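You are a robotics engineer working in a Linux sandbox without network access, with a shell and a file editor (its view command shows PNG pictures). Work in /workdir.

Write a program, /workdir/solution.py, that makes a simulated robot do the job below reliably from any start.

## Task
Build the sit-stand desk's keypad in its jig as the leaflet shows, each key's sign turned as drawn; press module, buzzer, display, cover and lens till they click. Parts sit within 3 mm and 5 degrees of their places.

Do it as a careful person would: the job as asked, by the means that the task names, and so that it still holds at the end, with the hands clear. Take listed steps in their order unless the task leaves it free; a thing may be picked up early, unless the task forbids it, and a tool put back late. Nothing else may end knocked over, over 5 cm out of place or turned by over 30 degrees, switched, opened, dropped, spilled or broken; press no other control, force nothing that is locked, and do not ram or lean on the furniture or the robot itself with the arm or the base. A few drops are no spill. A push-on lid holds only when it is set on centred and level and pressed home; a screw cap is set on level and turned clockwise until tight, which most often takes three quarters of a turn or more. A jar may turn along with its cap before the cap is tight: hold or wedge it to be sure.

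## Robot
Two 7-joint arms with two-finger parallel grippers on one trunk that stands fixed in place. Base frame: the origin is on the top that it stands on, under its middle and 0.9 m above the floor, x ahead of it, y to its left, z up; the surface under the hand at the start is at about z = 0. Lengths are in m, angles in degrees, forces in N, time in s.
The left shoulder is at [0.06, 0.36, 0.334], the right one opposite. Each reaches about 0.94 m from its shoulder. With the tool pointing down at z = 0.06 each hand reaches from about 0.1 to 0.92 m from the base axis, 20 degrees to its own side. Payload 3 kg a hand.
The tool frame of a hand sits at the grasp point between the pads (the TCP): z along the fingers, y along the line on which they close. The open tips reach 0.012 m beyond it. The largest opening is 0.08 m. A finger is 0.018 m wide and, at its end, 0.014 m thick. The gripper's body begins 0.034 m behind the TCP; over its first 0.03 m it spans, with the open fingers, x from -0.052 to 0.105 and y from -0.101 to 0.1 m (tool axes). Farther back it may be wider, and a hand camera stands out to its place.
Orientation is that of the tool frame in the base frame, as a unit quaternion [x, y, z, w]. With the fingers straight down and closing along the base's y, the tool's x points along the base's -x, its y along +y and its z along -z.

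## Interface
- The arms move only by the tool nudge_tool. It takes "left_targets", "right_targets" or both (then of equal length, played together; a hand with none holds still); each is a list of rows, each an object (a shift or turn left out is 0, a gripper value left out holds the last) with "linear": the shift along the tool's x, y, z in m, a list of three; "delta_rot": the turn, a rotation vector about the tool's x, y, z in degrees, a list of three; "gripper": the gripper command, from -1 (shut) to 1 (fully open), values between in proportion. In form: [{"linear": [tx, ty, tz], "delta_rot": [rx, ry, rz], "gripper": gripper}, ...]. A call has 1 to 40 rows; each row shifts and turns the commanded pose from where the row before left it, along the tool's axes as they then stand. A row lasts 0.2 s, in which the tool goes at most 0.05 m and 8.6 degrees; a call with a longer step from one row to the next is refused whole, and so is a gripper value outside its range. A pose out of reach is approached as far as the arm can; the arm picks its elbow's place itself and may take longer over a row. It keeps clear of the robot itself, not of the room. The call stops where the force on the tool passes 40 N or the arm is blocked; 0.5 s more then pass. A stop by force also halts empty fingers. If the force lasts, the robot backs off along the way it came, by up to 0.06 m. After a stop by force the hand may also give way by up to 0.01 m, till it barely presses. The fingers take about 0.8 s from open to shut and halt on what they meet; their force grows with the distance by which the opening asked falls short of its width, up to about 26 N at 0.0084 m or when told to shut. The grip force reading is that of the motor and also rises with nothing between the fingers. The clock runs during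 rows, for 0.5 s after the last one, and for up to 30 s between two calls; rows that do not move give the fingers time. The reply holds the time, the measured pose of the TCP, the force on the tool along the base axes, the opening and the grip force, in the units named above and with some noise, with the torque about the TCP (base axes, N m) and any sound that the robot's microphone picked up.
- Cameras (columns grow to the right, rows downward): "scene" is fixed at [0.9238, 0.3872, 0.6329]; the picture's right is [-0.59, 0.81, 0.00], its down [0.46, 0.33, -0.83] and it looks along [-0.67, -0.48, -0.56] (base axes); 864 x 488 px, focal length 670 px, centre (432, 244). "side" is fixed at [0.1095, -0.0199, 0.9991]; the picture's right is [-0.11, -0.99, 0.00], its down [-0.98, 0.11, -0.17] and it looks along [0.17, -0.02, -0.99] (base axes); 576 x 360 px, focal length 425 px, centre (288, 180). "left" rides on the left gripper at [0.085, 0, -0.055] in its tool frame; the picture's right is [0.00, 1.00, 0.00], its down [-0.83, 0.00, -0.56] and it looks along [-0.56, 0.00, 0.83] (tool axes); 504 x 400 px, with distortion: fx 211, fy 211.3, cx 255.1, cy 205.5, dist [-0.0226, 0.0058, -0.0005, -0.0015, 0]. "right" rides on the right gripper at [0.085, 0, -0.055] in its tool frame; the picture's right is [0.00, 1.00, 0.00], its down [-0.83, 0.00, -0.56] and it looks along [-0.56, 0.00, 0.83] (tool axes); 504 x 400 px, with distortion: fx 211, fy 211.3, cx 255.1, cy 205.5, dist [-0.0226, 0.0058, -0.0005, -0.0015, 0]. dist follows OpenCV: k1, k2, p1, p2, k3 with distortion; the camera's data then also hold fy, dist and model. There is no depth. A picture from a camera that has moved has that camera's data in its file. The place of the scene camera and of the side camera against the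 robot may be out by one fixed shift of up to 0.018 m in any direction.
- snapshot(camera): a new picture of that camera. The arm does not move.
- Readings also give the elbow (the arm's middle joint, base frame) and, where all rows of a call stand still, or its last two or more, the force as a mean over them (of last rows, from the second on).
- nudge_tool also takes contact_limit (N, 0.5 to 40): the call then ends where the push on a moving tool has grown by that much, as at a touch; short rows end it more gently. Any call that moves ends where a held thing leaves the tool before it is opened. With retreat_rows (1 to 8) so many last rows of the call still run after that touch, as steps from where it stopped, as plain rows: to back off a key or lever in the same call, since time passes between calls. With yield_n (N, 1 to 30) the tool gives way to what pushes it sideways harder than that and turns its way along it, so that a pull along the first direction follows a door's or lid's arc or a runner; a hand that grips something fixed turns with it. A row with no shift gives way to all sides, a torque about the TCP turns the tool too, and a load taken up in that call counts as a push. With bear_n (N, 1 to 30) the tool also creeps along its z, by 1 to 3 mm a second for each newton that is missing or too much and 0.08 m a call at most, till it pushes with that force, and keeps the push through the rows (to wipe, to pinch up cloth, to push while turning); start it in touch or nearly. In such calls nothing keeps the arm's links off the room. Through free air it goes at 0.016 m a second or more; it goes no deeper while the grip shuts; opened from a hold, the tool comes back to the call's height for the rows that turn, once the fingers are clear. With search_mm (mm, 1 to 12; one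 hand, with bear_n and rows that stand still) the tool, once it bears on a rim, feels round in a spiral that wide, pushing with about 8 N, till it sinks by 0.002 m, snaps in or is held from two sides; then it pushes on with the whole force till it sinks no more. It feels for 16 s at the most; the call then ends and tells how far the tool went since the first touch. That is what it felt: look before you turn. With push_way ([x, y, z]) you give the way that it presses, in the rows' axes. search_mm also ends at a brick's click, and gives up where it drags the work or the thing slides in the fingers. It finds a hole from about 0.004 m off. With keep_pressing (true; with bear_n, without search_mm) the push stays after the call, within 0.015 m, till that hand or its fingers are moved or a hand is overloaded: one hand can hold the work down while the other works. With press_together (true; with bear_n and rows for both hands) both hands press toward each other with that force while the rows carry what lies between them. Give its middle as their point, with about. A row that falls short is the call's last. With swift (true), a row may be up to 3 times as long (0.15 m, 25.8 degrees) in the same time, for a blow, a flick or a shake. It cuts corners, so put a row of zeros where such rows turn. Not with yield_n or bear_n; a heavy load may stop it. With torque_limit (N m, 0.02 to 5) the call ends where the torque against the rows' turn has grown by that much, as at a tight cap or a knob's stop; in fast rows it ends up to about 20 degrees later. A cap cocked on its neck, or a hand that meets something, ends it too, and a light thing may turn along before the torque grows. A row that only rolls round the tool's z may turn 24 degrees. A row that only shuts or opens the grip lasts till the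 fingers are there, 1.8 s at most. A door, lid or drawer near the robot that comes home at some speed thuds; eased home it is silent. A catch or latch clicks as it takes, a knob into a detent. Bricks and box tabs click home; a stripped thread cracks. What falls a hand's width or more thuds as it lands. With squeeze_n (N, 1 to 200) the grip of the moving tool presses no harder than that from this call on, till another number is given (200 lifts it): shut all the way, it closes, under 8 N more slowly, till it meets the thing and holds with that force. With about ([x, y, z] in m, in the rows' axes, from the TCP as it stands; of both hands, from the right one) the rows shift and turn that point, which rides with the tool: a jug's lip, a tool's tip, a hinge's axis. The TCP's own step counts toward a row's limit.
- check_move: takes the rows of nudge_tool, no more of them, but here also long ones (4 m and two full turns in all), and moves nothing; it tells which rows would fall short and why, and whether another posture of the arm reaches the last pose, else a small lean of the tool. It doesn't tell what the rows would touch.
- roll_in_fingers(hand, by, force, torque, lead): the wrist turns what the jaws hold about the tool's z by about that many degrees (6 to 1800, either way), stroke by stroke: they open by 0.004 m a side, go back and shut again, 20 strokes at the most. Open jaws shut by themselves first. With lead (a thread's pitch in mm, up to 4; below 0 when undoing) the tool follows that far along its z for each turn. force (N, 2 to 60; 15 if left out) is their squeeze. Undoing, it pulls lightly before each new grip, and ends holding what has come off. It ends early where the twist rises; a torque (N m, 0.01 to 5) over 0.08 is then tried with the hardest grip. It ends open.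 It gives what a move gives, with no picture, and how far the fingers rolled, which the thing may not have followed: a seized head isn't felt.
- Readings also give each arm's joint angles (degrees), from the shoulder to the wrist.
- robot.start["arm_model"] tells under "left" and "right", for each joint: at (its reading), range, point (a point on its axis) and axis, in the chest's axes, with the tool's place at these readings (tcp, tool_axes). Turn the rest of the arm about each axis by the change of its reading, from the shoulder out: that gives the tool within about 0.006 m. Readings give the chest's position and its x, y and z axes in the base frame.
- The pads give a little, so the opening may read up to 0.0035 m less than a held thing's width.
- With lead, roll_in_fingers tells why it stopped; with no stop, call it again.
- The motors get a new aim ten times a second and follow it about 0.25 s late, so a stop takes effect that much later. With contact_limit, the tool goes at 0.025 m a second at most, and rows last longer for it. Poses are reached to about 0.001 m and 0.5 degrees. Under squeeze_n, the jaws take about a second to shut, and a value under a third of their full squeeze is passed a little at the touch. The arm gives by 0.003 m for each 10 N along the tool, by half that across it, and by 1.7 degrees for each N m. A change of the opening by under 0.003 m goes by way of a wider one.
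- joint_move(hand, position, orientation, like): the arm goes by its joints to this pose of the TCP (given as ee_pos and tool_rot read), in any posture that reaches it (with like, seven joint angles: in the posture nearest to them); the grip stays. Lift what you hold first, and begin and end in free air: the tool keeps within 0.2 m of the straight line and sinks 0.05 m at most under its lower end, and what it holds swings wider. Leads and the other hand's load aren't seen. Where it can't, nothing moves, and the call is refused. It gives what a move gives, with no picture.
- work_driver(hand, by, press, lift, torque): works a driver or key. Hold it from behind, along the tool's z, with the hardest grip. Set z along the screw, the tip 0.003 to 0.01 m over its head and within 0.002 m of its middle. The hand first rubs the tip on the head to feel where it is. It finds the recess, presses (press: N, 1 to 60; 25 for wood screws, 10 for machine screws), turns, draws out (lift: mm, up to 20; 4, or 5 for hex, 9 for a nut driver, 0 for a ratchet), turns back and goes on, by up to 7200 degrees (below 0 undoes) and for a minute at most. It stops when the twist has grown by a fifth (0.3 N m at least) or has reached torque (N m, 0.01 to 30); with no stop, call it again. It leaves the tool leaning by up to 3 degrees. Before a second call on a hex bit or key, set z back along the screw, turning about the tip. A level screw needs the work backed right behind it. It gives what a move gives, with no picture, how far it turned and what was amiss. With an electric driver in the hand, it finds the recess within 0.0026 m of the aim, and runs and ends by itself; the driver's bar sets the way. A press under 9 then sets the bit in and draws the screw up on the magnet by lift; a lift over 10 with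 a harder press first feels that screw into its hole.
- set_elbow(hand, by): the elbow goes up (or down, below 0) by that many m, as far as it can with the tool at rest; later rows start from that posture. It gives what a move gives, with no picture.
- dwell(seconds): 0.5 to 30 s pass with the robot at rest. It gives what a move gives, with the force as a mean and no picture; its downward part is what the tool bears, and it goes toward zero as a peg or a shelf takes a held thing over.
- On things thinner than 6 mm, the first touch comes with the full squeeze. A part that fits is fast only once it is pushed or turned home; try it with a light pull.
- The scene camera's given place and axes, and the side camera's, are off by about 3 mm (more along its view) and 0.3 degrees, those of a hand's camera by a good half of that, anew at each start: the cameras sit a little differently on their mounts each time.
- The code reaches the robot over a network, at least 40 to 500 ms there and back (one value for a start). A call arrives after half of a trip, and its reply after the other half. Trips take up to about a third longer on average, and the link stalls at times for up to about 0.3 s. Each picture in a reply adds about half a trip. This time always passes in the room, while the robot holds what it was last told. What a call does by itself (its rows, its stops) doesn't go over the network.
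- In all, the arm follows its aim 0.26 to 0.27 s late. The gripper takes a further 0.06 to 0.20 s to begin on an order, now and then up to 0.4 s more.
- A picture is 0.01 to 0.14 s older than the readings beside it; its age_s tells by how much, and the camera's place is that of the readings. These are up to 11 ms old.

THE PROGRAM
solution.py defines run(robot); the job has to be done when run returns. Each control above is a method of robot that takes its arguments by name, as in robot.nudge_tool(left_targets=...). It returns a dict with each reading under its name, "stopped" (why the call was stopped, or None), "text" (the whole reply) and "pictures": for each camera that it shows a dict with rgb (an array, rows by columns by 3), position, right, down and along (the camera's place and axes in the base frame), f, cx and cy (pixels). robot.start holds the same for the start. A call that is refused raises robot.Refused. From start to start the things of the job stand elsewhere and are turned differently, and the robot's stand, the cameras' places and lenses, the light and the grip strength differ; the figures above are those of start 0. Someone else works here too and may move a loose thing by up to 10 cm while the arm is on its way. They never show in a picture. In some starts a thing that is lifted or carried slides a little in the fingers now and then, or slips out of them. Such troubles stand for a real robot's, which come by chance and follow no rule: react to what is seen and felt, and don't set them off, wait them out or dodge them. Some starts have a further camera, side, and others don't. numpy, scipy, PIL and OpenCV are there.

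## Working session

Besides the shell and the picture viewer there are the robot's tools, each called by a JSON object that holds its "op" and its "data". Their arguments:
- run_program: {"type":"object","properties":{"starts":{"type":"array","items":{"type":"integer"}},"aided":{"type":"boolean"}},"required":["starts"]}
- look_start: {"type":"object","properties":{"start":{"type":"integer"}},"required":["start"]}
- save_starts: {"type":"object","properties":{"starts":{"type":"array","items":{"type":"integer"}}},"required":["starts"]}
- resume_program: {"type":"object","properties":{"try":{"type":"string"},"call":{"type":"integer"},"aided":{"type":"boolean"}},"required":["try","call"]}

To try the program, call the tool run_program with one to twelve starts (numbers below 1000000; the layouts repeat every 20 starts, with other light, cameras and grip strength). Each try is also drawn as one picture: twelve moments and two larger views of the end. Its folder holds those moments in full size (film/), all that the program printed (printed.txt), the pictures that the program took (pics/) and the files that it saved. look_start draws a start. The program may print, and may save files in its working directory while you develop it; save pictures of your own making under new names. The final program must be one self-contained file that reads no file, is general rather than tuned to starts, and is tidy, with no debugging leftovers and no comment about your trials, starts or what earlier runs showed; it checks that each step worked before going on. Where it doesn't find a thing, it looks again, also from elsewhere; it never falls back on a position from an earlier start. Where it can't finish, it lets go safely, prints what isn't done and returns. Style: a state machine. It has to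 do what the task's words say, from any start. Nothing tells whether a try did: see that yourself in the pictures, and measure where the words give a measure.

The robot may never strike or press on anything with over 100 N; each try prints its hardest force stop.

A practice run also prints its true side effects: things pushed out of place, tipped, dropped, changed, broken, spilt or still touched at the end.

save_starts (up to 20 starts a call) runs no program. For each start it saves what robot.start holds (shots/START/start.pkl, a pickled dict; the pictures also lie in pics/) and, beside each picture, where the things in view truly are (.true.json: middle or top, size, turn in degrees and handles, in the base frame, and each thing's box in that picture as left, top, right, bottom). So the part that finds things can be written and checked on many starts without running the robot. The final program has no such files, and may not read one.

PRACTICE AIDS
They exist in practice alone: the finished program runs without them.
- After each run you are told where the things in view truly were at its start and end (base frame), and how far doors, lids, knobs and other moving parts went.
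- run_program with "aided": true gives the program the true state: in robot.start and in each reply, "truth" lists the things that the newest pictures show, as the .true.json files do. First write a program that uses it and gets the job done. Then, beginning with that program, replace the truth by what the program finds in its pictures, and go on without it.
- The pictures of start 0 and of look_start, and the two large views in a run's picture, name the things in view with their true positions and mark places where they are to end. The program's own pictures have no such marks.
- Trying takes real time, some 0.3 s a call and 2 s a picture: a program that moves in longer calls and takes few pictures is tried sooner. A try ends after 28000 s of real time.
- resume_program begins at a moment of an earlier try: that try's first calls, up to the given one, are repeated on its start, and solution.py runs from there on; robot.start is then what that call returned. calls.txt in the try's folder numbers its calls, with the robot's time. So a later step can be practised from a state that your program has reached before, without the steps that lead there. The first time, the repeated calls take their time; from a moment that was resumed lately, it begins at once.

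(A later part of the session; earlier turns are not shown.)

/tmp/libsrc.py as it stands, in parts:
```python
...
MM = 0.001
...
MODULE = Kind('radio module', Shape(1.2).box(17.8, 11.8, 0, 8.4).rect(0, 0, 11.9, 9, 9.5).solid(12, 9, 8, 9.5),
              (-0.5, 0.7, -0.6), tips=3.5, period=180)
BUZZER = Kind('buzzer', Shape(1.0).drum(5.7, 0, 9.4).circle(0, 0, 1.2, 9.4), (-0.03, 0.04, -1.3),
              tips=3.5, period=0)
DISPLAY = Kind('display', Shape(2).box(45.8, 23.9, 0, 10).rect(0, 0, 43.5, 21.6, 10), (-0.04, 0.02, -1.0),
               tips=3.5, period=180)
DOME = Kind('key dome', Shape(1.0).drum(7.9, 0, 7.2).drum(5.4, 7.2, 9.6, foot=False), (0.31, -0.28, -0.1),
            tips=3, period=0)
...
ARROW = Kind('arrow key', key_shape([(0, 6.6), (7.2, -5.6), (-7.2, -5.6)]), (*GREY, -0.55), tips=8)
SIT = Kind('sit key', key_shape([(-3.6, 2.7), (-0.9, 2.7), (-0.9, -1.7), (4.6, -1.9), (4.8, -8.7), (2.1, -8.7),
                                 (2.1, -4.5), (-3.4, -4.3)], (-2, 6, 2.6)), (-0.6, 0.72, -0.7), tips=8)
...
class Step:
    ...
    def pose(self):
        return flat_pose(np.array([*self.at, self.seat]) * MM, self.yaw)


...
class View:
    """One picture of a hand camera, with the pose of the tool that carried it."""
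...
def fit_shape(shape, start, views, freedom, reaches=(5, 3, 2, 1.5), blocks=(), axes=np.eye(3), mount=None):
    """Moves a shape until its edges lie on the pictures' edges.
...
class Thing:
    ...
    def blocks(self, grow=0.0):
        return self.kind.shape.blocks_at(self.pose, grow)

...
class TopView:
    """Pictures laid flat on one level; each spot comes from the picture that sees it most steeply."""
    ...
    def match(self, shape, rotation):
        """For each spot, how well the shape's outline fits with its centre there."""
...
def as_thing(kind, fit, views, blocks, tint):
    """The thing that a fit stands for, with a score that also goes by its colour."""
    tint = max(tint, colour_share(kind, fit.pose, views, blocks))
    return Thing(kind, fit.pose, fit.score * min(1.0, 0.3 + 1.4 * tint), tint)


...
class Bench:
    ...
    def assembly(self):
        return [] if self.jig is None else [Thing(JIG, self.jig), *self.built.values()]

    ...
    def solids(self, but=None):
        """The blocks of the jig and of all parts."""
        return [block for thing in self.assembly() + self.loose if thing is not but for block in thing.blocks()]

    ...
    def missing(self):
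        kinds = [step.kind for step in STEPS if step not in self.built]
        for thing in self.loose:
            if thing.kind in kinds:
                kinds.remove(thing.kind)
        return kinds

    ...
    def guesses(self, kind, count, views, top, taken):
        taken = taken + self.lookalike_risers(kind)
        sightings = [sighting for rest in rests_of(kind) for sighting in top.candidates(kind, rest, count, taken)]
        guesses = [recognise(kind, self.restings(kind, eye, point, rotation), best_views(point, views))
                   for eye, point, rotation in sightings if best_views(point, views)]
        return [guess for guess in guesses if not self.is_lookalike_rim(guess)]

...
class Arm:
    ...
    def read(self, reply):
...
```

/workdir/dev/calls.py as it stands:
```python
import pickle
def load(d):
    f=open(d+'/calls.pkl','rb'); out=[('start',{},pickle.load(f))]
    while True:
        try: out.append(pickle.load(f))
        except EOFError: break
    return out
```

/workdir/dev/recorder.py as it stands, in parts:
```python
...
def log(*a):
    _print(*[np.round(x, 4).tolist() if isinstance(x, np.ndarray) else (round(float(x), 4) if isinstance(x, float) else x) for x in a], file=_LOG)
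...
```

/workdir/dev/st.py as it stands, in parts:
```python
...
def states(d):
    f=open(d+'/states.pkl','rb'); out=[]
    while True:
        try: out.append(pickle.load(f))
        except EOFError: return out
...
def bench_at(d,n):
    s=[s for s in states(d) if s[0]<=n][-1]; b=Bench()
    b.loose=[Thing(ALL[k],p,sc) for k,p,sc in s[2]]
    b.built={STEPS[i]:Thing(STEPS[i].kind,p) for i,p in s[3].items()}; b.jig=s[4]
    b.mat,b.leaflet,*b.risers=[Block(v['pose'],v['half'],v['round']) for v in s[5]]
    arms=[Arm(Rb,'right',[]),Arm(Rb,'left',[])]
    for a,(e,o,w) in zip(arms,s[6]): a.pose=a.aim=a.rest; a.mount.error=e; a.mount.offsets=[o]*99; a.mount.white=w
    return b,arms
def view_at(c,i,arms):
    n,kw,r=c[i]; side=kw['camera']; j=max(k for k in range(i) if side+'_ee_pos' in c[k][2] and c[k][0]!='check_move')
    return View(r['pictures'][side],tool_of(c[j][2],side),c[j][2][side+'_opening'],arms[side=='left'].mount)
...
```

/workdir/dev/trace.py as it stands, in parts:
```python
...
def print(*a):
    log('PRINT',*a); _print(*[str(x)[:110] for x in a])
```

View /workdir/v/m.png

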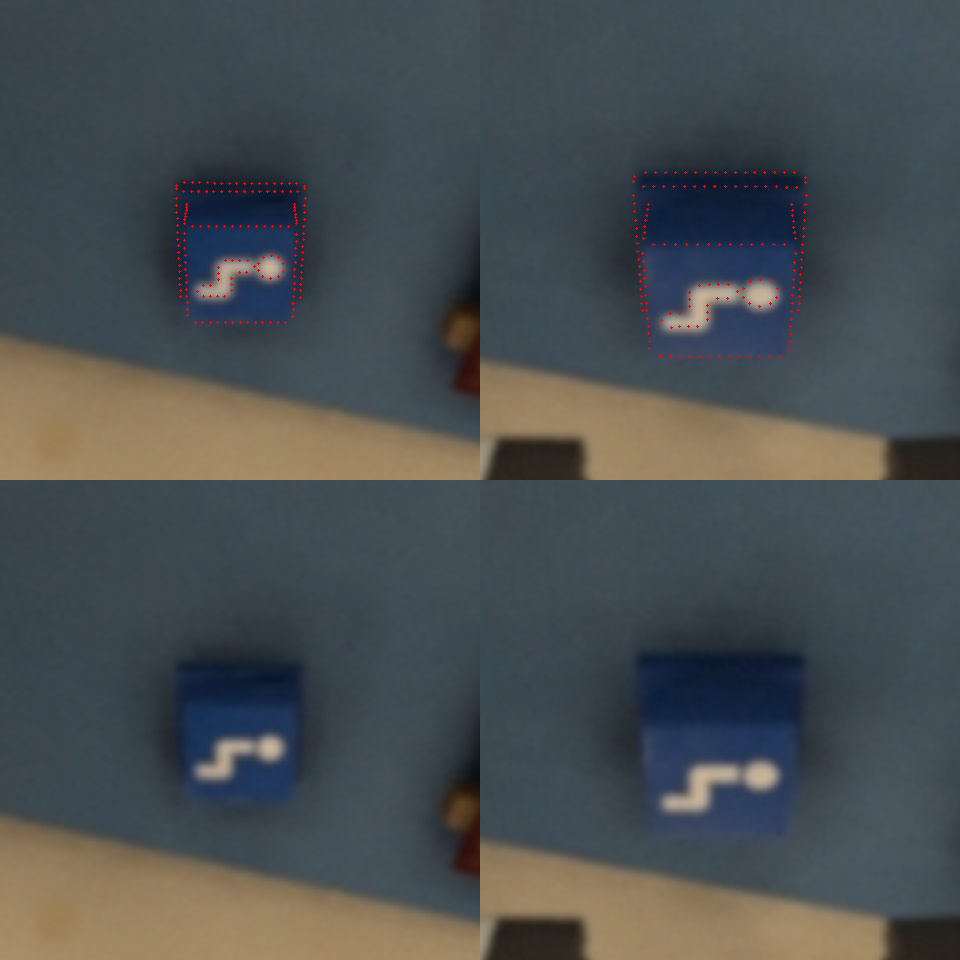

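```bash
cd /workdir; cat > dev/cams.py <<'E'
exec(open('/workdir/dev/st.py').read())
import re
def stats(views):
    G=[];R=[];N=[]
    for v in views:
        a=v.rgb[10:250,10:-10]
        def g(a): return np.sqrt((cv2.Sobel(a,-1,1,0,scale=1/8)**2+cv2.Sobel(a,-1,0,1,scale=1/8)**2).sum(-1))
        s=g(a); s2=g(cv2.GaussianBlur(a,(0,0),1.5))
        G.append(s.ravel()); R.append(s2.ravel())
    G=np.concatenate(G); R=np.concatenate(R); top=G>np.percentile(G,99.5)
    ratio=np.median(G[top]/R[top])
    return np.percentile(G,50),np.percentile(G,99),np.percentile(G,99.7),1.5/np.sqrt(ratio**2-1)
rows=[]
for d in sorted(_g.glob('/workdir/runs/03[78]_*')):
    c=load(d); b,arms=bench_at(d,200); L=open(d+'/log.txt').read().split('\n')
    for side,arm in zip(('right','left'),arms):
        idx=[i for i in range(10,140) if c[i][0]=='snapshot' and c[i][1]['camera']==side][:9]
        V=[view_at(c,i,arms) for i in idx]; st=stats(V); cur=None; sc=[]
        for l in L:
            m=re.match(r'[A-Z_]+ #\d+ t=\S+ cpu=\S+ (\w+)',l)
            if m: cur=m.group(1)
            if l.startswith('   measure') and cur==side and ' moved 0.0' not in l: sc.append(float(l.split(' moved')[0].split()[-1]))
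        rows.append((d[-12:],side,arm.mount.white.mean(),*st,np.median(sc) if sc else 0,min(sc,default=0),len(sc)))
for r in sorted(rows,key=lambda r:r[4]): print('%s %5s white %3.0f noise %.2f p99 %4.1f p997 %4.1f blur %.2f  score %.2f min %.2f n%d'%r)
E
python3 dev/cams.py
```

```text
/038_start75  left white  96 noise 0.94 p99 28.3 p997 37.5 blur 1.20  score 0.63 min 0.51 n9
/037_start73 right white 104 noise 0.96 p99 28.8 p997 45.4 blur 1.07  score 0.67 min 0.56 n22
/037_start53 right white 104 noise 1.02 p99 29.9 p997 49.0 blur 1.19  score 0.69 min 0.56 n24
037_start170 right white  97 noise 1.02 p99 29.9 p997 44.2 blur 1.15  score 0.66 min 0.52 n12
037_start130 right white  84 noise 0.97 p99 31.0 p997 47.9 blur 0.90  score 0.78 min 0.58 n11
/037_start82 right white 101 noise 1.02 p99 31.1 p997 45.3 blur 1.18  score 0.70 min 0.54 n13
/038_start65 right white 102 noise 0.97 p99 31.2 p997 47.8 blur 0.97  score 0.76 min 0.71 n4
037_start113 right white 113 noise 1.01 p99 32.7 p997 53.7 blur 0.93  score 0.76 min 0.62 n26
/037_start93 right white  84 noise 0.95 p99 32.8 p997 54.9 blur 0.81  score 0.78 min 0.48 n12
/038_start93 right white  84 noise 0.95 p99 32.8 p997 55.3 blur 0.81  score 0.79 min 0.68 n24
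037_start116  left white  95 noise 0.97 p99 33.0 p997 45.6 blur 0.84  score 0.62 min 0.59 n8
037_start110 right white 111 noise 1.05 p99 33.2 p997 48.9 blur 1.09  score 0.73 min 0.57 n10
/038_start66 right white 112 noise 1.12 p99 33.7 p997 44.3 blur 1.25  score 0.66 min 0.52 n31
/038_start69  left white 102 noise 1.05 p99 33.8 p997 42.8 blur 1.19  score 0.57 min 0.49 n10
/038_start63 right white 104 noise 1.04 p99 34.7 p997 49.5 blur 1.12  score 0.74 min 0.59 n15
037_start130  left white  91 noise 1.02 p99 35.3 p997 44.6 blur 1.01  score 0.67 min 0.53 n8
037_start150 right white  99 noise 1.03 p99 35.4 p997 56.1 blur 0.89  score 0.77 min 0.66 n12
/038_start61 right white  93 noise 0.99 p99 36.0 p997 55.3 blur 0.85  score 0.83 min 0.66 n11
/038_start69 right white 108 noise 1.06 p99 36.3 p997 53.2 blur 1.06  score 0.79 min 0.70 n10
/038_start71  left white 117 noise 1.06 p99 36.4 p997 49.0 blur 1.04  score 0.66 min 0.56 n4
/037_start62 right white  94 noise 1.02 p99 37.0 p997 57.1 blur 0.89  score 0.79 min 0.65 n12
/038_start72  left white 105 noise 1.00 p99 37.7 p997 53.5 blur 0.86  score 0.71 min 0.57 n12
/038_start75 right white  97 noise 1.10 p99 38.5 p997 52.2 blur 0.97  score 0.76 min 0.67 n6
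/038_start66  left white 116 noise 1.03 p99 39.0 p997 50.8 blur 1.14  score 0.66 min 0.51 n19
/038_start74 right white 105 noise 1.06 p99 39.1 p997 58.6 blur 0.94  score 0.79 min 0.62 n11
/037_start96 right white 112 noise 1.16 p99 40.0 p997 51.6 blur 1.18  score 0.73 min 0.56 n12
037_start110  left white 113 noise 1.11 p99 40.1 p997 50.0 blur 1.10  score 0.67 min 0.55 n14
/037_start73  left white 104 noise 1.18 p99 41.3 p997 52.2 blur 0.93  score 0.76 min 0.60 n6
037_start150  left white 131 noise 1.21 p99 42.7 p997 52.9 blur 1.18  score 0.64 min 0.55 n19
/037_start62  left white 114 noise 1.12 p99 43.5 p997 56.6 blur 0.93  score 0.73 min 0.57 n10
/038_start93  left white 107 noise 1.25 p99 44.8 p997 57.4 blur 0.86  score 0.78 min 0.75 n2
/037_start93  left white 107 noise 1.25 p99 45.0 p997 57.3 blur 0.86  score 0.75 min 0.65 n4
/038_start61  left white 124 noise 1.08 p99 45.0 p997 60.6 blur 0.97  score 0.74 min 0.70 n5
/038_start65  left white 108 noise 1.05 p99 45.7 p997 61.6 blur 0.84  score 0.78 min 0.63 n15
/038_start68 right white 122 noise 1.25 p99 45.9 p997 61.2 blur 1.01  score 0.74 min 0.60 n9
/038_start60 right white 124 noise 1.13 p99 46.0 p997 66.7 blur 0.83  score 0.81 min 0.70 n16
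037_start116 right white 107 noise 1.14 p99 46.0 p997 60.5 blur 0.97  score 0.75 min 0.65 n12
/038_start68  left white 128 noise 1.07 p99 47.2 p997 66.0 blur 0.84  score 0.76 min 0.72 n7
/038_start71 right white 105 noise 1.13 p99 47.7 p997 67.9 blur 0.77  score 0.79 min 0.70 n13
037_start170  left white 111 noise 1.10 p99 48.1 p997 62.1 blur 0.88  score 0.73 min 0.62 n9
/037_start96  left white 122 noise 1.08 p99 48.4 p997 70.4 blur 0.62  score 0.75 min 0.64 n7
/038_start63  left white 158 noise 1.33 p99 51.1 p997 66.7 blur 1.03  score 0.68 min 0.65 n3
/038_start72 right white 121 noise 1.24 p99 51.1 p997 69.8 blur 0.90  score 0.80 min 0.71 n5
/037_start82  left white 122 noise 1.16 p99 52.6 p997 70.0 blur 0.81  score 0.74 min 0.57 n9
/038_start74  left white 129 noise 1.22 p99 54.3 p997 74.3 blur 0.77  score 0.81 min 0.73 n7
037_start113  left white 108 noise 1.24 p99 55.0 p997 72.9 blur 0.65  score 0.84 min 0.72 n4
/038_start60  left white 140 noise 1.21 p99 58.3 p997 83.8 blur 0.75  score 0.84 min 0.84 n2
/037_start53  left white 133 noise 1.37 p99 60.2 p997 78.0 blur 0.72  score 0.81 min 0.73 n5
```

```bash
cd /workdir; sed -n 244,330p runs/038_start66/log.txt | cut -c1-170
```

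```text
NEXT_STEP #483 t=632.5 cpu=81 right key dome
CHOOSE_GRASP #483 t=632.5 cpu=81 right key dome
   plan right key dome shift cost 20.4 open 30 grasp 207.48 172.81 24.91 13.80 22.06 150.19
INSPECT #484 t=632.5 cpu=84 right key dome
   measure key dome 205.26 174.35 16.16 -77.32 -158.39 127.15 0.73 moved 0.1 2
CHOOSE_GRASP #492 t=645.5 cpu=85 right key dome
   plan right key dome shift cost 19.7 open 30 grasp 207.27 173.27 24.92 12.51 22.79 150.77
PICK #493 t=645.5 cpu=87 right key dome
   feel True  {'limit': 4, 'step': 0.004} 211.70 171.80 31.00 12.56 22.63 150.39 [0.8, -0.4, -0.2]
   settle [0.4, -0.1, -0.1] 0.1
   feel True  {'limit': 4} 207.30 174.00 24.90 12.36 22.84 150.99 [-0.4, 0.4, 0.5]
   closed 13.8
   feel True  {'limit': 8, 'step': 0.004} 207.10 173.60 37.00 12.36 22.84 150.99 [-0.3, -0.7, -0.5]
LAY_DOWN #501 t=662.2 cpu=87 right key dome
   feel False   361.60 -9.20 33.70 -43.31 24.82 59.69 [-0.1, -0.2, -0.8]
CHOOSE_GRASP #507 t=672.6 cpu=88 right key dome
SEARCH #507 t=672.6 cpu=88 right key dome
   found key frame 352.14 70.11 9.02 0.00 0.00 95.43 0.56
   found key dome 364.03 -9.92 18.51 -176.96 -32.96 21.10 0.62
CHOOSE_GRASP #516 t=680.3 cpu=89 right key dome
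   plan left key dome shift cost 20.9 open 30 grasp 364.03 -12.77 24.59 49.00 0.00 -90.00
INSPECT #520 t=695.0 cpu=91 left key dome
   measure key dome 364.27 -10.07 18.42 -179.98 2.88 -1.84 0.72 moved 0.3 2
CHOOSE_GRASP #528 t=706.8 cpu=92 left key dome
   plan left key dome shift cost 18.3 open 30 grasp 364.27 -12.92 24.50 49.00 0.01 -89.99
PICK #529 t=706.8 cpu=94 left key dome
   feel False  {'limit': 4, 'step': 0.004} 366.10 -22.70 33.50 49.07 0.24 -89.64 [0.2, 0.4, -0.1]
PRINT key dome: the fingers met something on the way down
RECOVER #531 t=713.2 cpu=94 left key dome
CHOOSE_GRASP #532 t=714.6 cpu=94 left key dome
   plan left key dome shift cost 20.9 open 30 grasp 364.27 -9.10 25.02 -18.00 -0.00 -89.99
INSPECT #533 t=714.6 cpu=97 left key dome
   measure key dome 365.11 -8.04 18.40 -145.45 -106.04 72.18 0.72 moved 2.2 2
CHOOSE_GRASP #540 t=724.5 cpu=98 left key dome
   plan right key dome shift cost 22.3 open 30 grasp 365.11 -12.02 25.47 49.00 0.01 -89.99
INSPECT #543 t=735.5 cpu=102 right key dome
   measure key dome 365.01 -7.85 18.40 -149.87 -99.69 67.26 0.70 moved 0.2 2
CHOOSE_GRASP #552 t=753.0 cpu=102 right key dome
   plan right key dome shift cost 20.0 open 30 grasp 365.01 -11.83 25.46 49.00 0.01 -89.99
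PICK #553 t=753.0 cpu=104 right key dome
   feel False  {'limit': 4, 'step': 0.004} 363.20 -21.00 33.60 48.85 0.49 -89.82 [-0.7, -0.3, 0.4]
PRINT key dome: the fingers met something on the way down
RECOVER #555 t=759.2 cpu=104 right key dome
CHOOSE_GRASP #556 t=760.6 cpu=104 right key dome
   [557 check] right hand would fall short: row 32, 33, 34, 35, 36, 37 (row 32: joint 1, 2 at its end (1 is at the shoulder); short by 0.002 m an
   [558 check] right hand would fall short: row 32, 33, 34, 35, 36, 37 (row 32: joint 1, 2 at its end (1 is at the shoulder); short by 0.003 m an
   [563 set_e] right hand out of reach, approached as far as the arm can: row 1
   unwound right 364.00 -40.20 49.10 48.85 0.49 -89.82 [137.0, -70.0, -128.0, 136.0, -134.0, 1.0, -149.0] -> 379.50 -149.80 299.90 -0.11 0.11 0.00 [16.0, -28.0, 17.0, 151
   plan left key dome shift cost 7.3 open 24 grasp 365.01 -7.70 26.92 -23.65 -1.09 -87.35
INSPECT #567 t=814.0 cpu=142 left key dome
   measure key dome 365.09 -7.85 18.44 -133.72 -120.49 84.04 0.70 moved 0.1 2
CHOOSE_GRASP #575 t=826.3 cpu=143 left key dome
   plan left key dome shift cost 5.2 open 26 grasp 365.30 -9.28 27.09 -23.51 -3.54 -81.45
PICK #576 t=826.3 cpu=175 left key dome
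   feel True  {'limit': 4, 'step': 0.004} 363.30 -6.70 34.60 -23.30 -3.69 -81.55 [-1.4, 0.4, -0.1]
   settle [-0.5, -0.5, -0.0] 0.4
   feel False  {'limit': 4} 365.10 -6.70 33.80 -23.72 -3.47 -81.55 [-0.2, 0.4, 0.7]
PRINT key dome: the fingers did not get all the way down
RECOVER #581 t=864.1 cpu=175 left key dome
CHOOSE_GRASP #582 t=865.6 cpu=175 left key dome
   [583 check] left hand would fall short: row 13, 14, 15, 16, 18, 20 (row 13: joint 6, 7 at its end (1 is at the shoulder); short by 0.01 m and 
   [584 check] left hand would fall short: row 14, 15, 16, 17, 18, 20, 23 (row 14: joint 6, 7 at its end (1 is at the shoulder); short by 0.01 m 
   plan right key dome shift cost 7.4 open 25 grasp 365.67 -12.28 25.12 20.98 2.75 97.48
INSPECT #587 t=903.8 cpu=215 right key dome
   measure key dome 365.29 -8.66 18.82 176.28 -2.57 -1.68 0.65 moved 0.9 2
CHOOSE_GRASP #595 t=915.9 cpu=215 right key dome
   plan right key dome shift cost 19.5 open 23 grasp 365.30 -11.76 28.29 26.00 0.06 90.00
PICK #596 t=915.9 cpu=216 right key dome
   feel True  {'limit': 4, 'step': 0.004} 367.40 -14.20 35.60 26.15 -0.00 90.00 [0.6, -0.2, 0.5]
   settle [-0.0, -0.1, -0.1] 0.2
   feel False  {'limit': 4} 366.20 -13.90 34.00 26.24 -0.10 89.92 [-0.7, -0.2, 0.4]
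PRINT key dome: the fingers did not get all the way down
RECOVER #601 t=925.6 cpu=216 right key dome
CHOOSE_GRASP #602 t=927.1 cpu=216 right key dome
   plan left key dome shift cost 22.7 open 30 grasp 365.30 -15.14 27.86 49.00 0.05 -90.01
INSPECT #605 t=939.8 cpu=223 left key dome
   measure key dome 365.26 -8.23 18.18 168.28 -3.15 -2.15 0.65 moved 0.8 2
CHOOSE_GRASP #613 t=951.4 cpu=224 left key dome
   plan left key dome shift cost 22.4 open 30 grasp 367.09 -13.14 27.60 36.08 12.28 -76.42
INSPECT #614 t=951.4 cpu=231 left key dome
   measure key dome 365.14 -8.10 17.56 166.36 -16.31 -11.09 0.65 moved 0.6 2
CHOOSE_GRASP #621 t=966.2 cpu=231 left key dome
   plan left key dome shift cost 8.0 open 25 grasp 365.27 -11.48 24.81 18.97 1.93 95.81
INSPECT #622 t=966.2 cpu=263 left key dome
   measure key dome 365.44 -7.80 18.20 175.79 9.04 5.93 0.52 moved 0.8 2
CHOOSE_GRASP #630 t=1010.8 cpu=263 left key dome
   plan left key dome shift cost 23.1 open 30 grasp 367.03 -13.25 27.43 42.35 11.97 -75.40
```

```bash
cd /workdir; grep -n -E "frame" runs/038_start66/log.txt | head -20 | cut -c1-150; sed -n 4,20p runs/038_start66/log.txt | cut -c1-120; sed -n 34,50p runs/038_start66/log.txt | cut -c1-160; grep -n -E "^(SEARCH|LAY_DOWN|RECONSIDER)|found|vanished" runs/038_start66/log.txt | sed -n 18,60p | cut -c1-120
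```

```text
6:   found key frame 355.27 36.08 9.12 0.00 0.00 95.33 0.72
40:   vanished key frame 355.27 36.08 9.12 0.00 0.00 95.33
261:   found key frame 352.14 70.11 9.02 0.00 0.00 95.43 0.56
434:   plan left key frame shift cost 0.3 open 18 grasp 352.14 70.11 24.52 0.00 0.00 -174.57
436:   measure key frame 355.34 36.91 8.87 -0.05 0.06 95.39 0.89 moved 33.4 2
438:   plan left key frame shift cost 0.1 open 18 grasp 355.36 36.92 24.37 -0.05 0.06 -174.61
440:   measure key frame 355.52 36.84 8.59 -0.05 0.06 95.36 0.86 moved 0.3 2
518:REVIEW #947 t=2032.2 cpu=974 right key frame
527:CHOOSE_GRASP #956 t=2040.4 cpu=975 right key frame
528:   plan right key frame direct cost 0.3 open 60 grasp 353.99 80.68 24.09 0.15 -0.30 89.63
529:INSPECT #958 t=2040.4 cpu=975 right key frame
530:   measure key frame 355.05 80.23 8.86 0.15 -0.29 -90.14 0.77 moved 1.1 2
531:CHOOSE_GRASP #965 t=2048.2 cpu=975 right key frame
532:   plan right key frame direct cost -1.3 open 60 grasp 354.97 80.19 24.36 0.15 -0.29 89.86
533:PICK #966 t=2048.2 cpu=976 right key frame
539:CARRY #974 t=2061.5 cpu=976 right key frame
543:INSERT #977 t=2064.5 cpu=976 right key frame
546:CHECK #984 t=2075.4 cpu=976 right key frame
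548:   placed key frame 0.49 0.43 0.23 -0.25 0.26 0.04 0.76 2
549:NEXT_STEP #989 t=2079.1 cpu=976 right key frame
   jig 250.23 -50.04 15.73 0.00 -0.11 -90.08 [-0.0174, -1.2224, -1.848, -0.0524, 0.0331, 0.1712, -0.0243]
   jig 250.24 -49.70 15.76 0.00 -0.14 -90.01 [0.5111, -0.5362, 2.9551, -0.0062, 0.1115, 0.0046, 0.0376]
   found key frame 355.27 36.08 9.12 0.00 0.00 95.33 0.72
   found circuit board 429.88 85.04 17.19 0.00 0.00 -89.93 0.71
   found cover 430.12 -184.81 8.90 0.04 0.94 -89.96 0.60
   found key dome 205.31 174.23 16.16 -20.25 177.21 -166.92 0.77
   found lens 340.56 -311.86 16.67 -0.00 0.00 89.97 0.74
   found stand key 348.78 -439.04 0.61 0.00 0.00 125.96 0.69
   found key dome 383.17 205.11 9.03 0.00 0.00 -0.00 0.66
   found display 198.89 245.98 15.32 -50.08 160.77 157.03 0.64
   found key dome 304.21 227.09 9.05 0.00 0.00 -0.00 0.62
   found key dome 342.27 330.44 0.72 -0.00 -0.00 0.00 0.60
   found sit key 331.32 -200.84 8.92 -0.00 0.00 -116.41 0.55
   found arrow key 432.34 -337.80 8.91 0.00 -0.00 27.36 0.57
   found radio module 375.33 -140.80 8.95 0.00 0.00 122.33 0.55
   found arrow key 295.28 -284.66 9.07 0.00 0.00 97.24 0.55
   found buzzer 484.55 109.00 0.63 -0.00 -0.00 0.00 0.68
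CARRY #145 t=216.9 cpu=54 right circuit board
   [147 nudge] stopped in row 6 (right hand): the held thing left the tool; the commanded pose is now the measured one
PRINT circuit board: stopped in row 6 (right hand): the held thing left the tool; the commanded pose is now the measured one
RECOVER #147 t=219.2 cpu=54 right circuit board
CHOOSE_GRASP #150 t=223.6 cpu=54 right circuit board
SEARCH #150 t=223.6 cpu=54 right circuit board
   vanished key frame 355.27 36.08 9.12 0.00 0.00 95.33
   found circuit board 356.23 28.24 19.93 0.19 0.43 -89.94 0.80
CHOOSE_GRASP #158 t=229.5 cpu=60 right circuit board
   plan right circuit board direct cost 0.2 open 64 grasp 356.31 28.20 30.93 0.19 0.43 90.06
INSPECT #160 t=229.5 cpu=60 right circuit board
   measure circuit board 356.32 28.23 19.83 0.20 0.43 -89.95 0.72 moved 0.1 2
CHOOSE_GRASP #168 t=244.2 cpu=61 right circuit board
   plan right circuit board direct cost -1.4 open 64 grasp 356.41 28.19 30.83 0.20 0.43 90.05
PICK #169 t=244.2 cpu=61 right circuit board
   feel True  {'limit': 4, 'step': 0.004} 356.60 28.40 39.20 0.24 0.41 90.32 [0.5, -0.5, 0.7]
   settle [0.1, 0.1, 0.5] 0.2
41:   found circuit board 356.23 28.24 19.93 0.19 0.43 -89.94 0.80
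257:LAY_DOWN #501 t=662.2 cpu=87 right key dome
260:SEARCH #507 t=672.6 cpu=88 right key dome
261:   found key frame 352.14 70.11 9.02 0.00 0.00 95.43 0.56
262:   found key dome 364.03 -9.92 18.51 -176.96 -32.96 21.10 0.62
447:LAY_DOWN #823 t=1851.3 cpu=966 left key dome
464:LAY_DOWN #850 t=1894.6 cpu=970 left key dome
468:SEARCH #857 t=1908.6 cpu=970 left key dome
469:   found key dome 270.76 144.13 16.98 45.61 -77.59 120.45 0.51
483:LAY_DOWN #887 t=1952.8 cpu=973 right key dome
489:SEARCH #899 t=1973.1 cpu=973 right key dome
490:   found key dome 342.54 -40.32 9.00 0.00 0.00 -0.00 0.53
```

```bash
cd /workdir; cat > dev/norm.py <<'E'
# true scores at inspections and phantom scores at the survey, for variants of the edge trust
exec(open('/workdir/dev/st.py').read())
import re, multiprocessing as mp
cv2.setNumThreads(1)
def g(a): return np.sqrt((cv2.Sobel(a,-1,1,0,scale=1/8)**2+cv2.Sobel(a,-1,0,1,scale=1/8)**2).sum(-1))
def stats(views):
    G=np.concatenate([g(v.rgb[10:250,10:-10]).ravel() for v in views]); R=np.concatenate([g(cv2.GaussianBlur(v.rgb[10:250,10:-10],(0,0),1.5)).ravel() for v in views])
    top=G>np.percentile(G,99.5); return np.percentile(G,99),1.5/np.sqrt(np.median(G[top]/R[top])**2-1)
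_fe=View.find_edges
def fe(s,*a):
    f,n,p=_fe(s,*a); return f,n,p/s.mount.contrast
View.find_edges=fe
def job(d):
    c=load(d); b,arms=bench_at(d,200); L=open(d+'/log.txt').read().split('\n'); S={}
    first=states(d)[0][0]
    for side,arm in zip(('right','left'),arms):
        idx=[i for i in range(10,first) if c[i][0]=='snapshot' and c[i][1]['camera']==side][:9]
        S[side]=(idx,*stats([view_at(c,i,arms) for i in idx]))
    def views(idx,var):
        out=[]
        for i in idx:
            v=view_at(c,i,arms); side=c[i][1]['camera']; _,p99,blur=S[side]
            v.mount.contrast=1.0 if var=='A' else p99/45
            if var in 'CD':
                k=max(0,blur**2-0.85**2)*(1 if var=='C' else 2); v.rgb=v.rgb+k*(v.rgb-cv2.GaussianBlur(v.rgb,(0,0),1.0)); v.mount.contrast*=(1+0.25*k)
            out.append(v)
        return out
    rows=[]
    for k,l in enumerate(L):
        m=re.match(r'INSPECT #(\d+) \S+ \S+ (\w+)',l)
        if not m: continue
        nxt=next((x for x in L[k+1:] if re.match(r'[A-Z_]+ #',x) or x.startswith('   measure')),'')
        if not nxt.startswith('   measure'): continue
        end=int(next(re.match(r'[A-Z_]+ #(\d+)',x).group(1) for x in L[k+1:] if re.match(r'[A-Z_]+ #',x)))
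        idx=[i for i in range(int(m.group(1))+1,end+1) if c[i][0]=='snapshot']
        w=nxt.split(' moved')[0].split(); name=' '.join(w[1:-7]); pos=np.array(w[-7:-4],float)*MM
        bb,_=bench_at(d,end); t=[t for t in bb.loose if t.kind.name==name and np.linalg.norm(t.pose[:3,3]-pos)<MM]
        if not t: bb,_=bench_at(d,int(m.group(1))); t=[t for t in bb.loose if t.kind.name==name and np.linalg.norm(t.pose[:3,3]-pos)<MM]; gone=1
        else: gone=0
        if not t: continue
        t=t[0]; bl=bb.solids(but=t)
        sc=[as_thing(t.kind,fit_shape(t.kind.shape,t.pose,V,(1,1,.3,1,1,3),(3,2,1.5),bl),V,bl,t.tint).score for V in (views(idx,var) for var in VARS)]
        rows.append(('gone' if gone else 'true',d[-12:],m.group(2),name,end,*S[m.group(2)][1:],sc))
    b,_=bench_at(d,first)
    ph={}
    for var in VARS:
        V=views(S['right'][0]+S['left'][0],var); top=TopView(V,17*MM)
        taken=[b.leaflet]+[bl for t in b.assembly()+b.loose for bl in t.blocks()]
        for kind in (DOME,BUZZER,MODULE,ARROW,SIT,DISPLAY):
            if kind in b.missing(): continue
            G=[x for x in b.guesses(kind,3,V,top,taken) if not any(map(x.overlaps,b.assembly()+b.loose)) and all(np.linalg.norm(x.centre-t.centre)>0.012 for t in b.loose)]
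            ph.setdefault(kind.name,[]).append(max([x.score for x in G],default=0))
    rows+=[('phantom',d[-12:],'',n,0,0,0,s) for n,s in ph.items()]
    return rows
VARS='ABCD'
if __name__=='__main__':
    D=['/workdir/runs/'+x for x in ('038_start75','038_start69','038_start66','037_start73','037_start170','037_start130','037_start150','037_start116','038_start60','038_start74')]
    with mp.Pool(2) as p: R=sum(p.map(job,D,1),[])
    pickle.dump(R,open('/tmp/norm.pkl','wb'))
E
time timeout 570 python3 dev/norm.py; cat > /tmp/n2.py <<'E'
import pickle,numpy as np
R=pickle.load(open('/tmp/norm.pkl','rb'))
T=[r for r in R if r[0]=='true']
for lo,hi in ((0,.9),(.9,1.1),(1.1,2)):
    s=np.array([r[-1] for r in T if lo<r[6]<=hi]); print('blur',lo,hi,len(s),'median',np.median(s,0).round(2),'p5',np.percentile(s,5,axis=0).round(2),'min',s.min(0).round(2))
for r in sorted(T,key=lambda r:r[-1][0])[:10]+[r for r in R if r[0]=='gone']: print(*r[:5],np.round(r[-1],2))
P=[r for r in R if r[0]=='phantom']; s=np.array([r[-1] for r in P]); print('phantoms',len(s),np.median(s,0).round(2),np.percentile(s,90,axis=0).round(2),s.max(0).round(2))
for r in sorted(P,key=lambda r:-max(r[-1]))[:8]: print(*r[:5],np.round(r[-1],2))
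E
python3 /tmp/n2.py
```

```text
blur 0 0.9 54 median [0.77 0.77 0.77 0.77] p5 [0.62 0.67 0.67 0.67] min [0.59 0.61 0.61 0.6 ]
blur 0.9 1.1 86 median [0.75 0.76 0.77 0.77] p5 [0.6  0.64 0.65 0.65] min [0.53 0.61 0.6  0.6 ]
blur 1.1 2 100 median [0.65 0.67 0.68 0.69] p5 [0.52 0.56 0.58 0.58] min [0.5  0.52 0.55 0.56]
true /038_start69 left sit key 780 [0.5  0.57 0.59 0.59]
true /038_start69 left stand key 825 [0.5  0.59 0.59 0.59]
true /038_start69 left arrow key 700 [0.51 0.57 0.57 0.58]
true /038_start66 left key dome 711 [0.52 0.52 0.55 0.56]
true 037_start170 right arrow key 725 [0.52 0.58 0.59 0.61]
true 037_start170 right cover 936 [0.52 0.59 0.58 0.58]
true /038_start66 right key dome 694 [0.53 0.54 0.56 0.58]
true /038_start75 left arrow key 638 [0.53 0.6  0.63 0.65]
true 037_start130 left sit key 784 [0.53 0.62 0.62 0.62]
true /038_start75 left arrow key 704 [0.53 0.61 0.61 0.61]
gone /038_start75 left sit key 744 [0.38 0.53 0.53 0.54]
gone /038_start75 left sit key 904 [0.41 0.56 0.58 0.59]
gone /038_start75 left sit key 1063 [0.41 0.54 0.55 0.56]
gone 037_start130 left radio module 165 [0.36 0.37 0.38 0.38]
gone 037_start116 left arrow key 544 [0. 0. 0. 0.]
phantoms 58 [0.31 0.33 0.34 0.34] [0.45 0.46 0.47 0.48] [0.65 0.64 0.64 0.64]
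phantom /038_start74  key dome 0 [0.65 0.64 0.64 0.64]
phantom /038_start75  buzzer 0 [0.57 0.59 0.61 0.6 ]
phantom /037_start73  buzzer 0 [0.28 0.36 0.54 0.53]
phantom /038_start60  buzzer 0 [0.53 0.51 0.51 0.51]
phantom 037_start170  buzzer 0 [0.51 0.51 0.51 0.51]
phantom 037_start116  radio module 0 [0.44 0.49 0.5  0.5 ]
phantom /038_start69  key dome 0 [0.44 0.49 0.45 0.43]
phantom /038_start60  display 0 [0.47 0.44 0.44 0.44]
real	4m17.803s
user	8m0.418s
sys	0m3.285s
```

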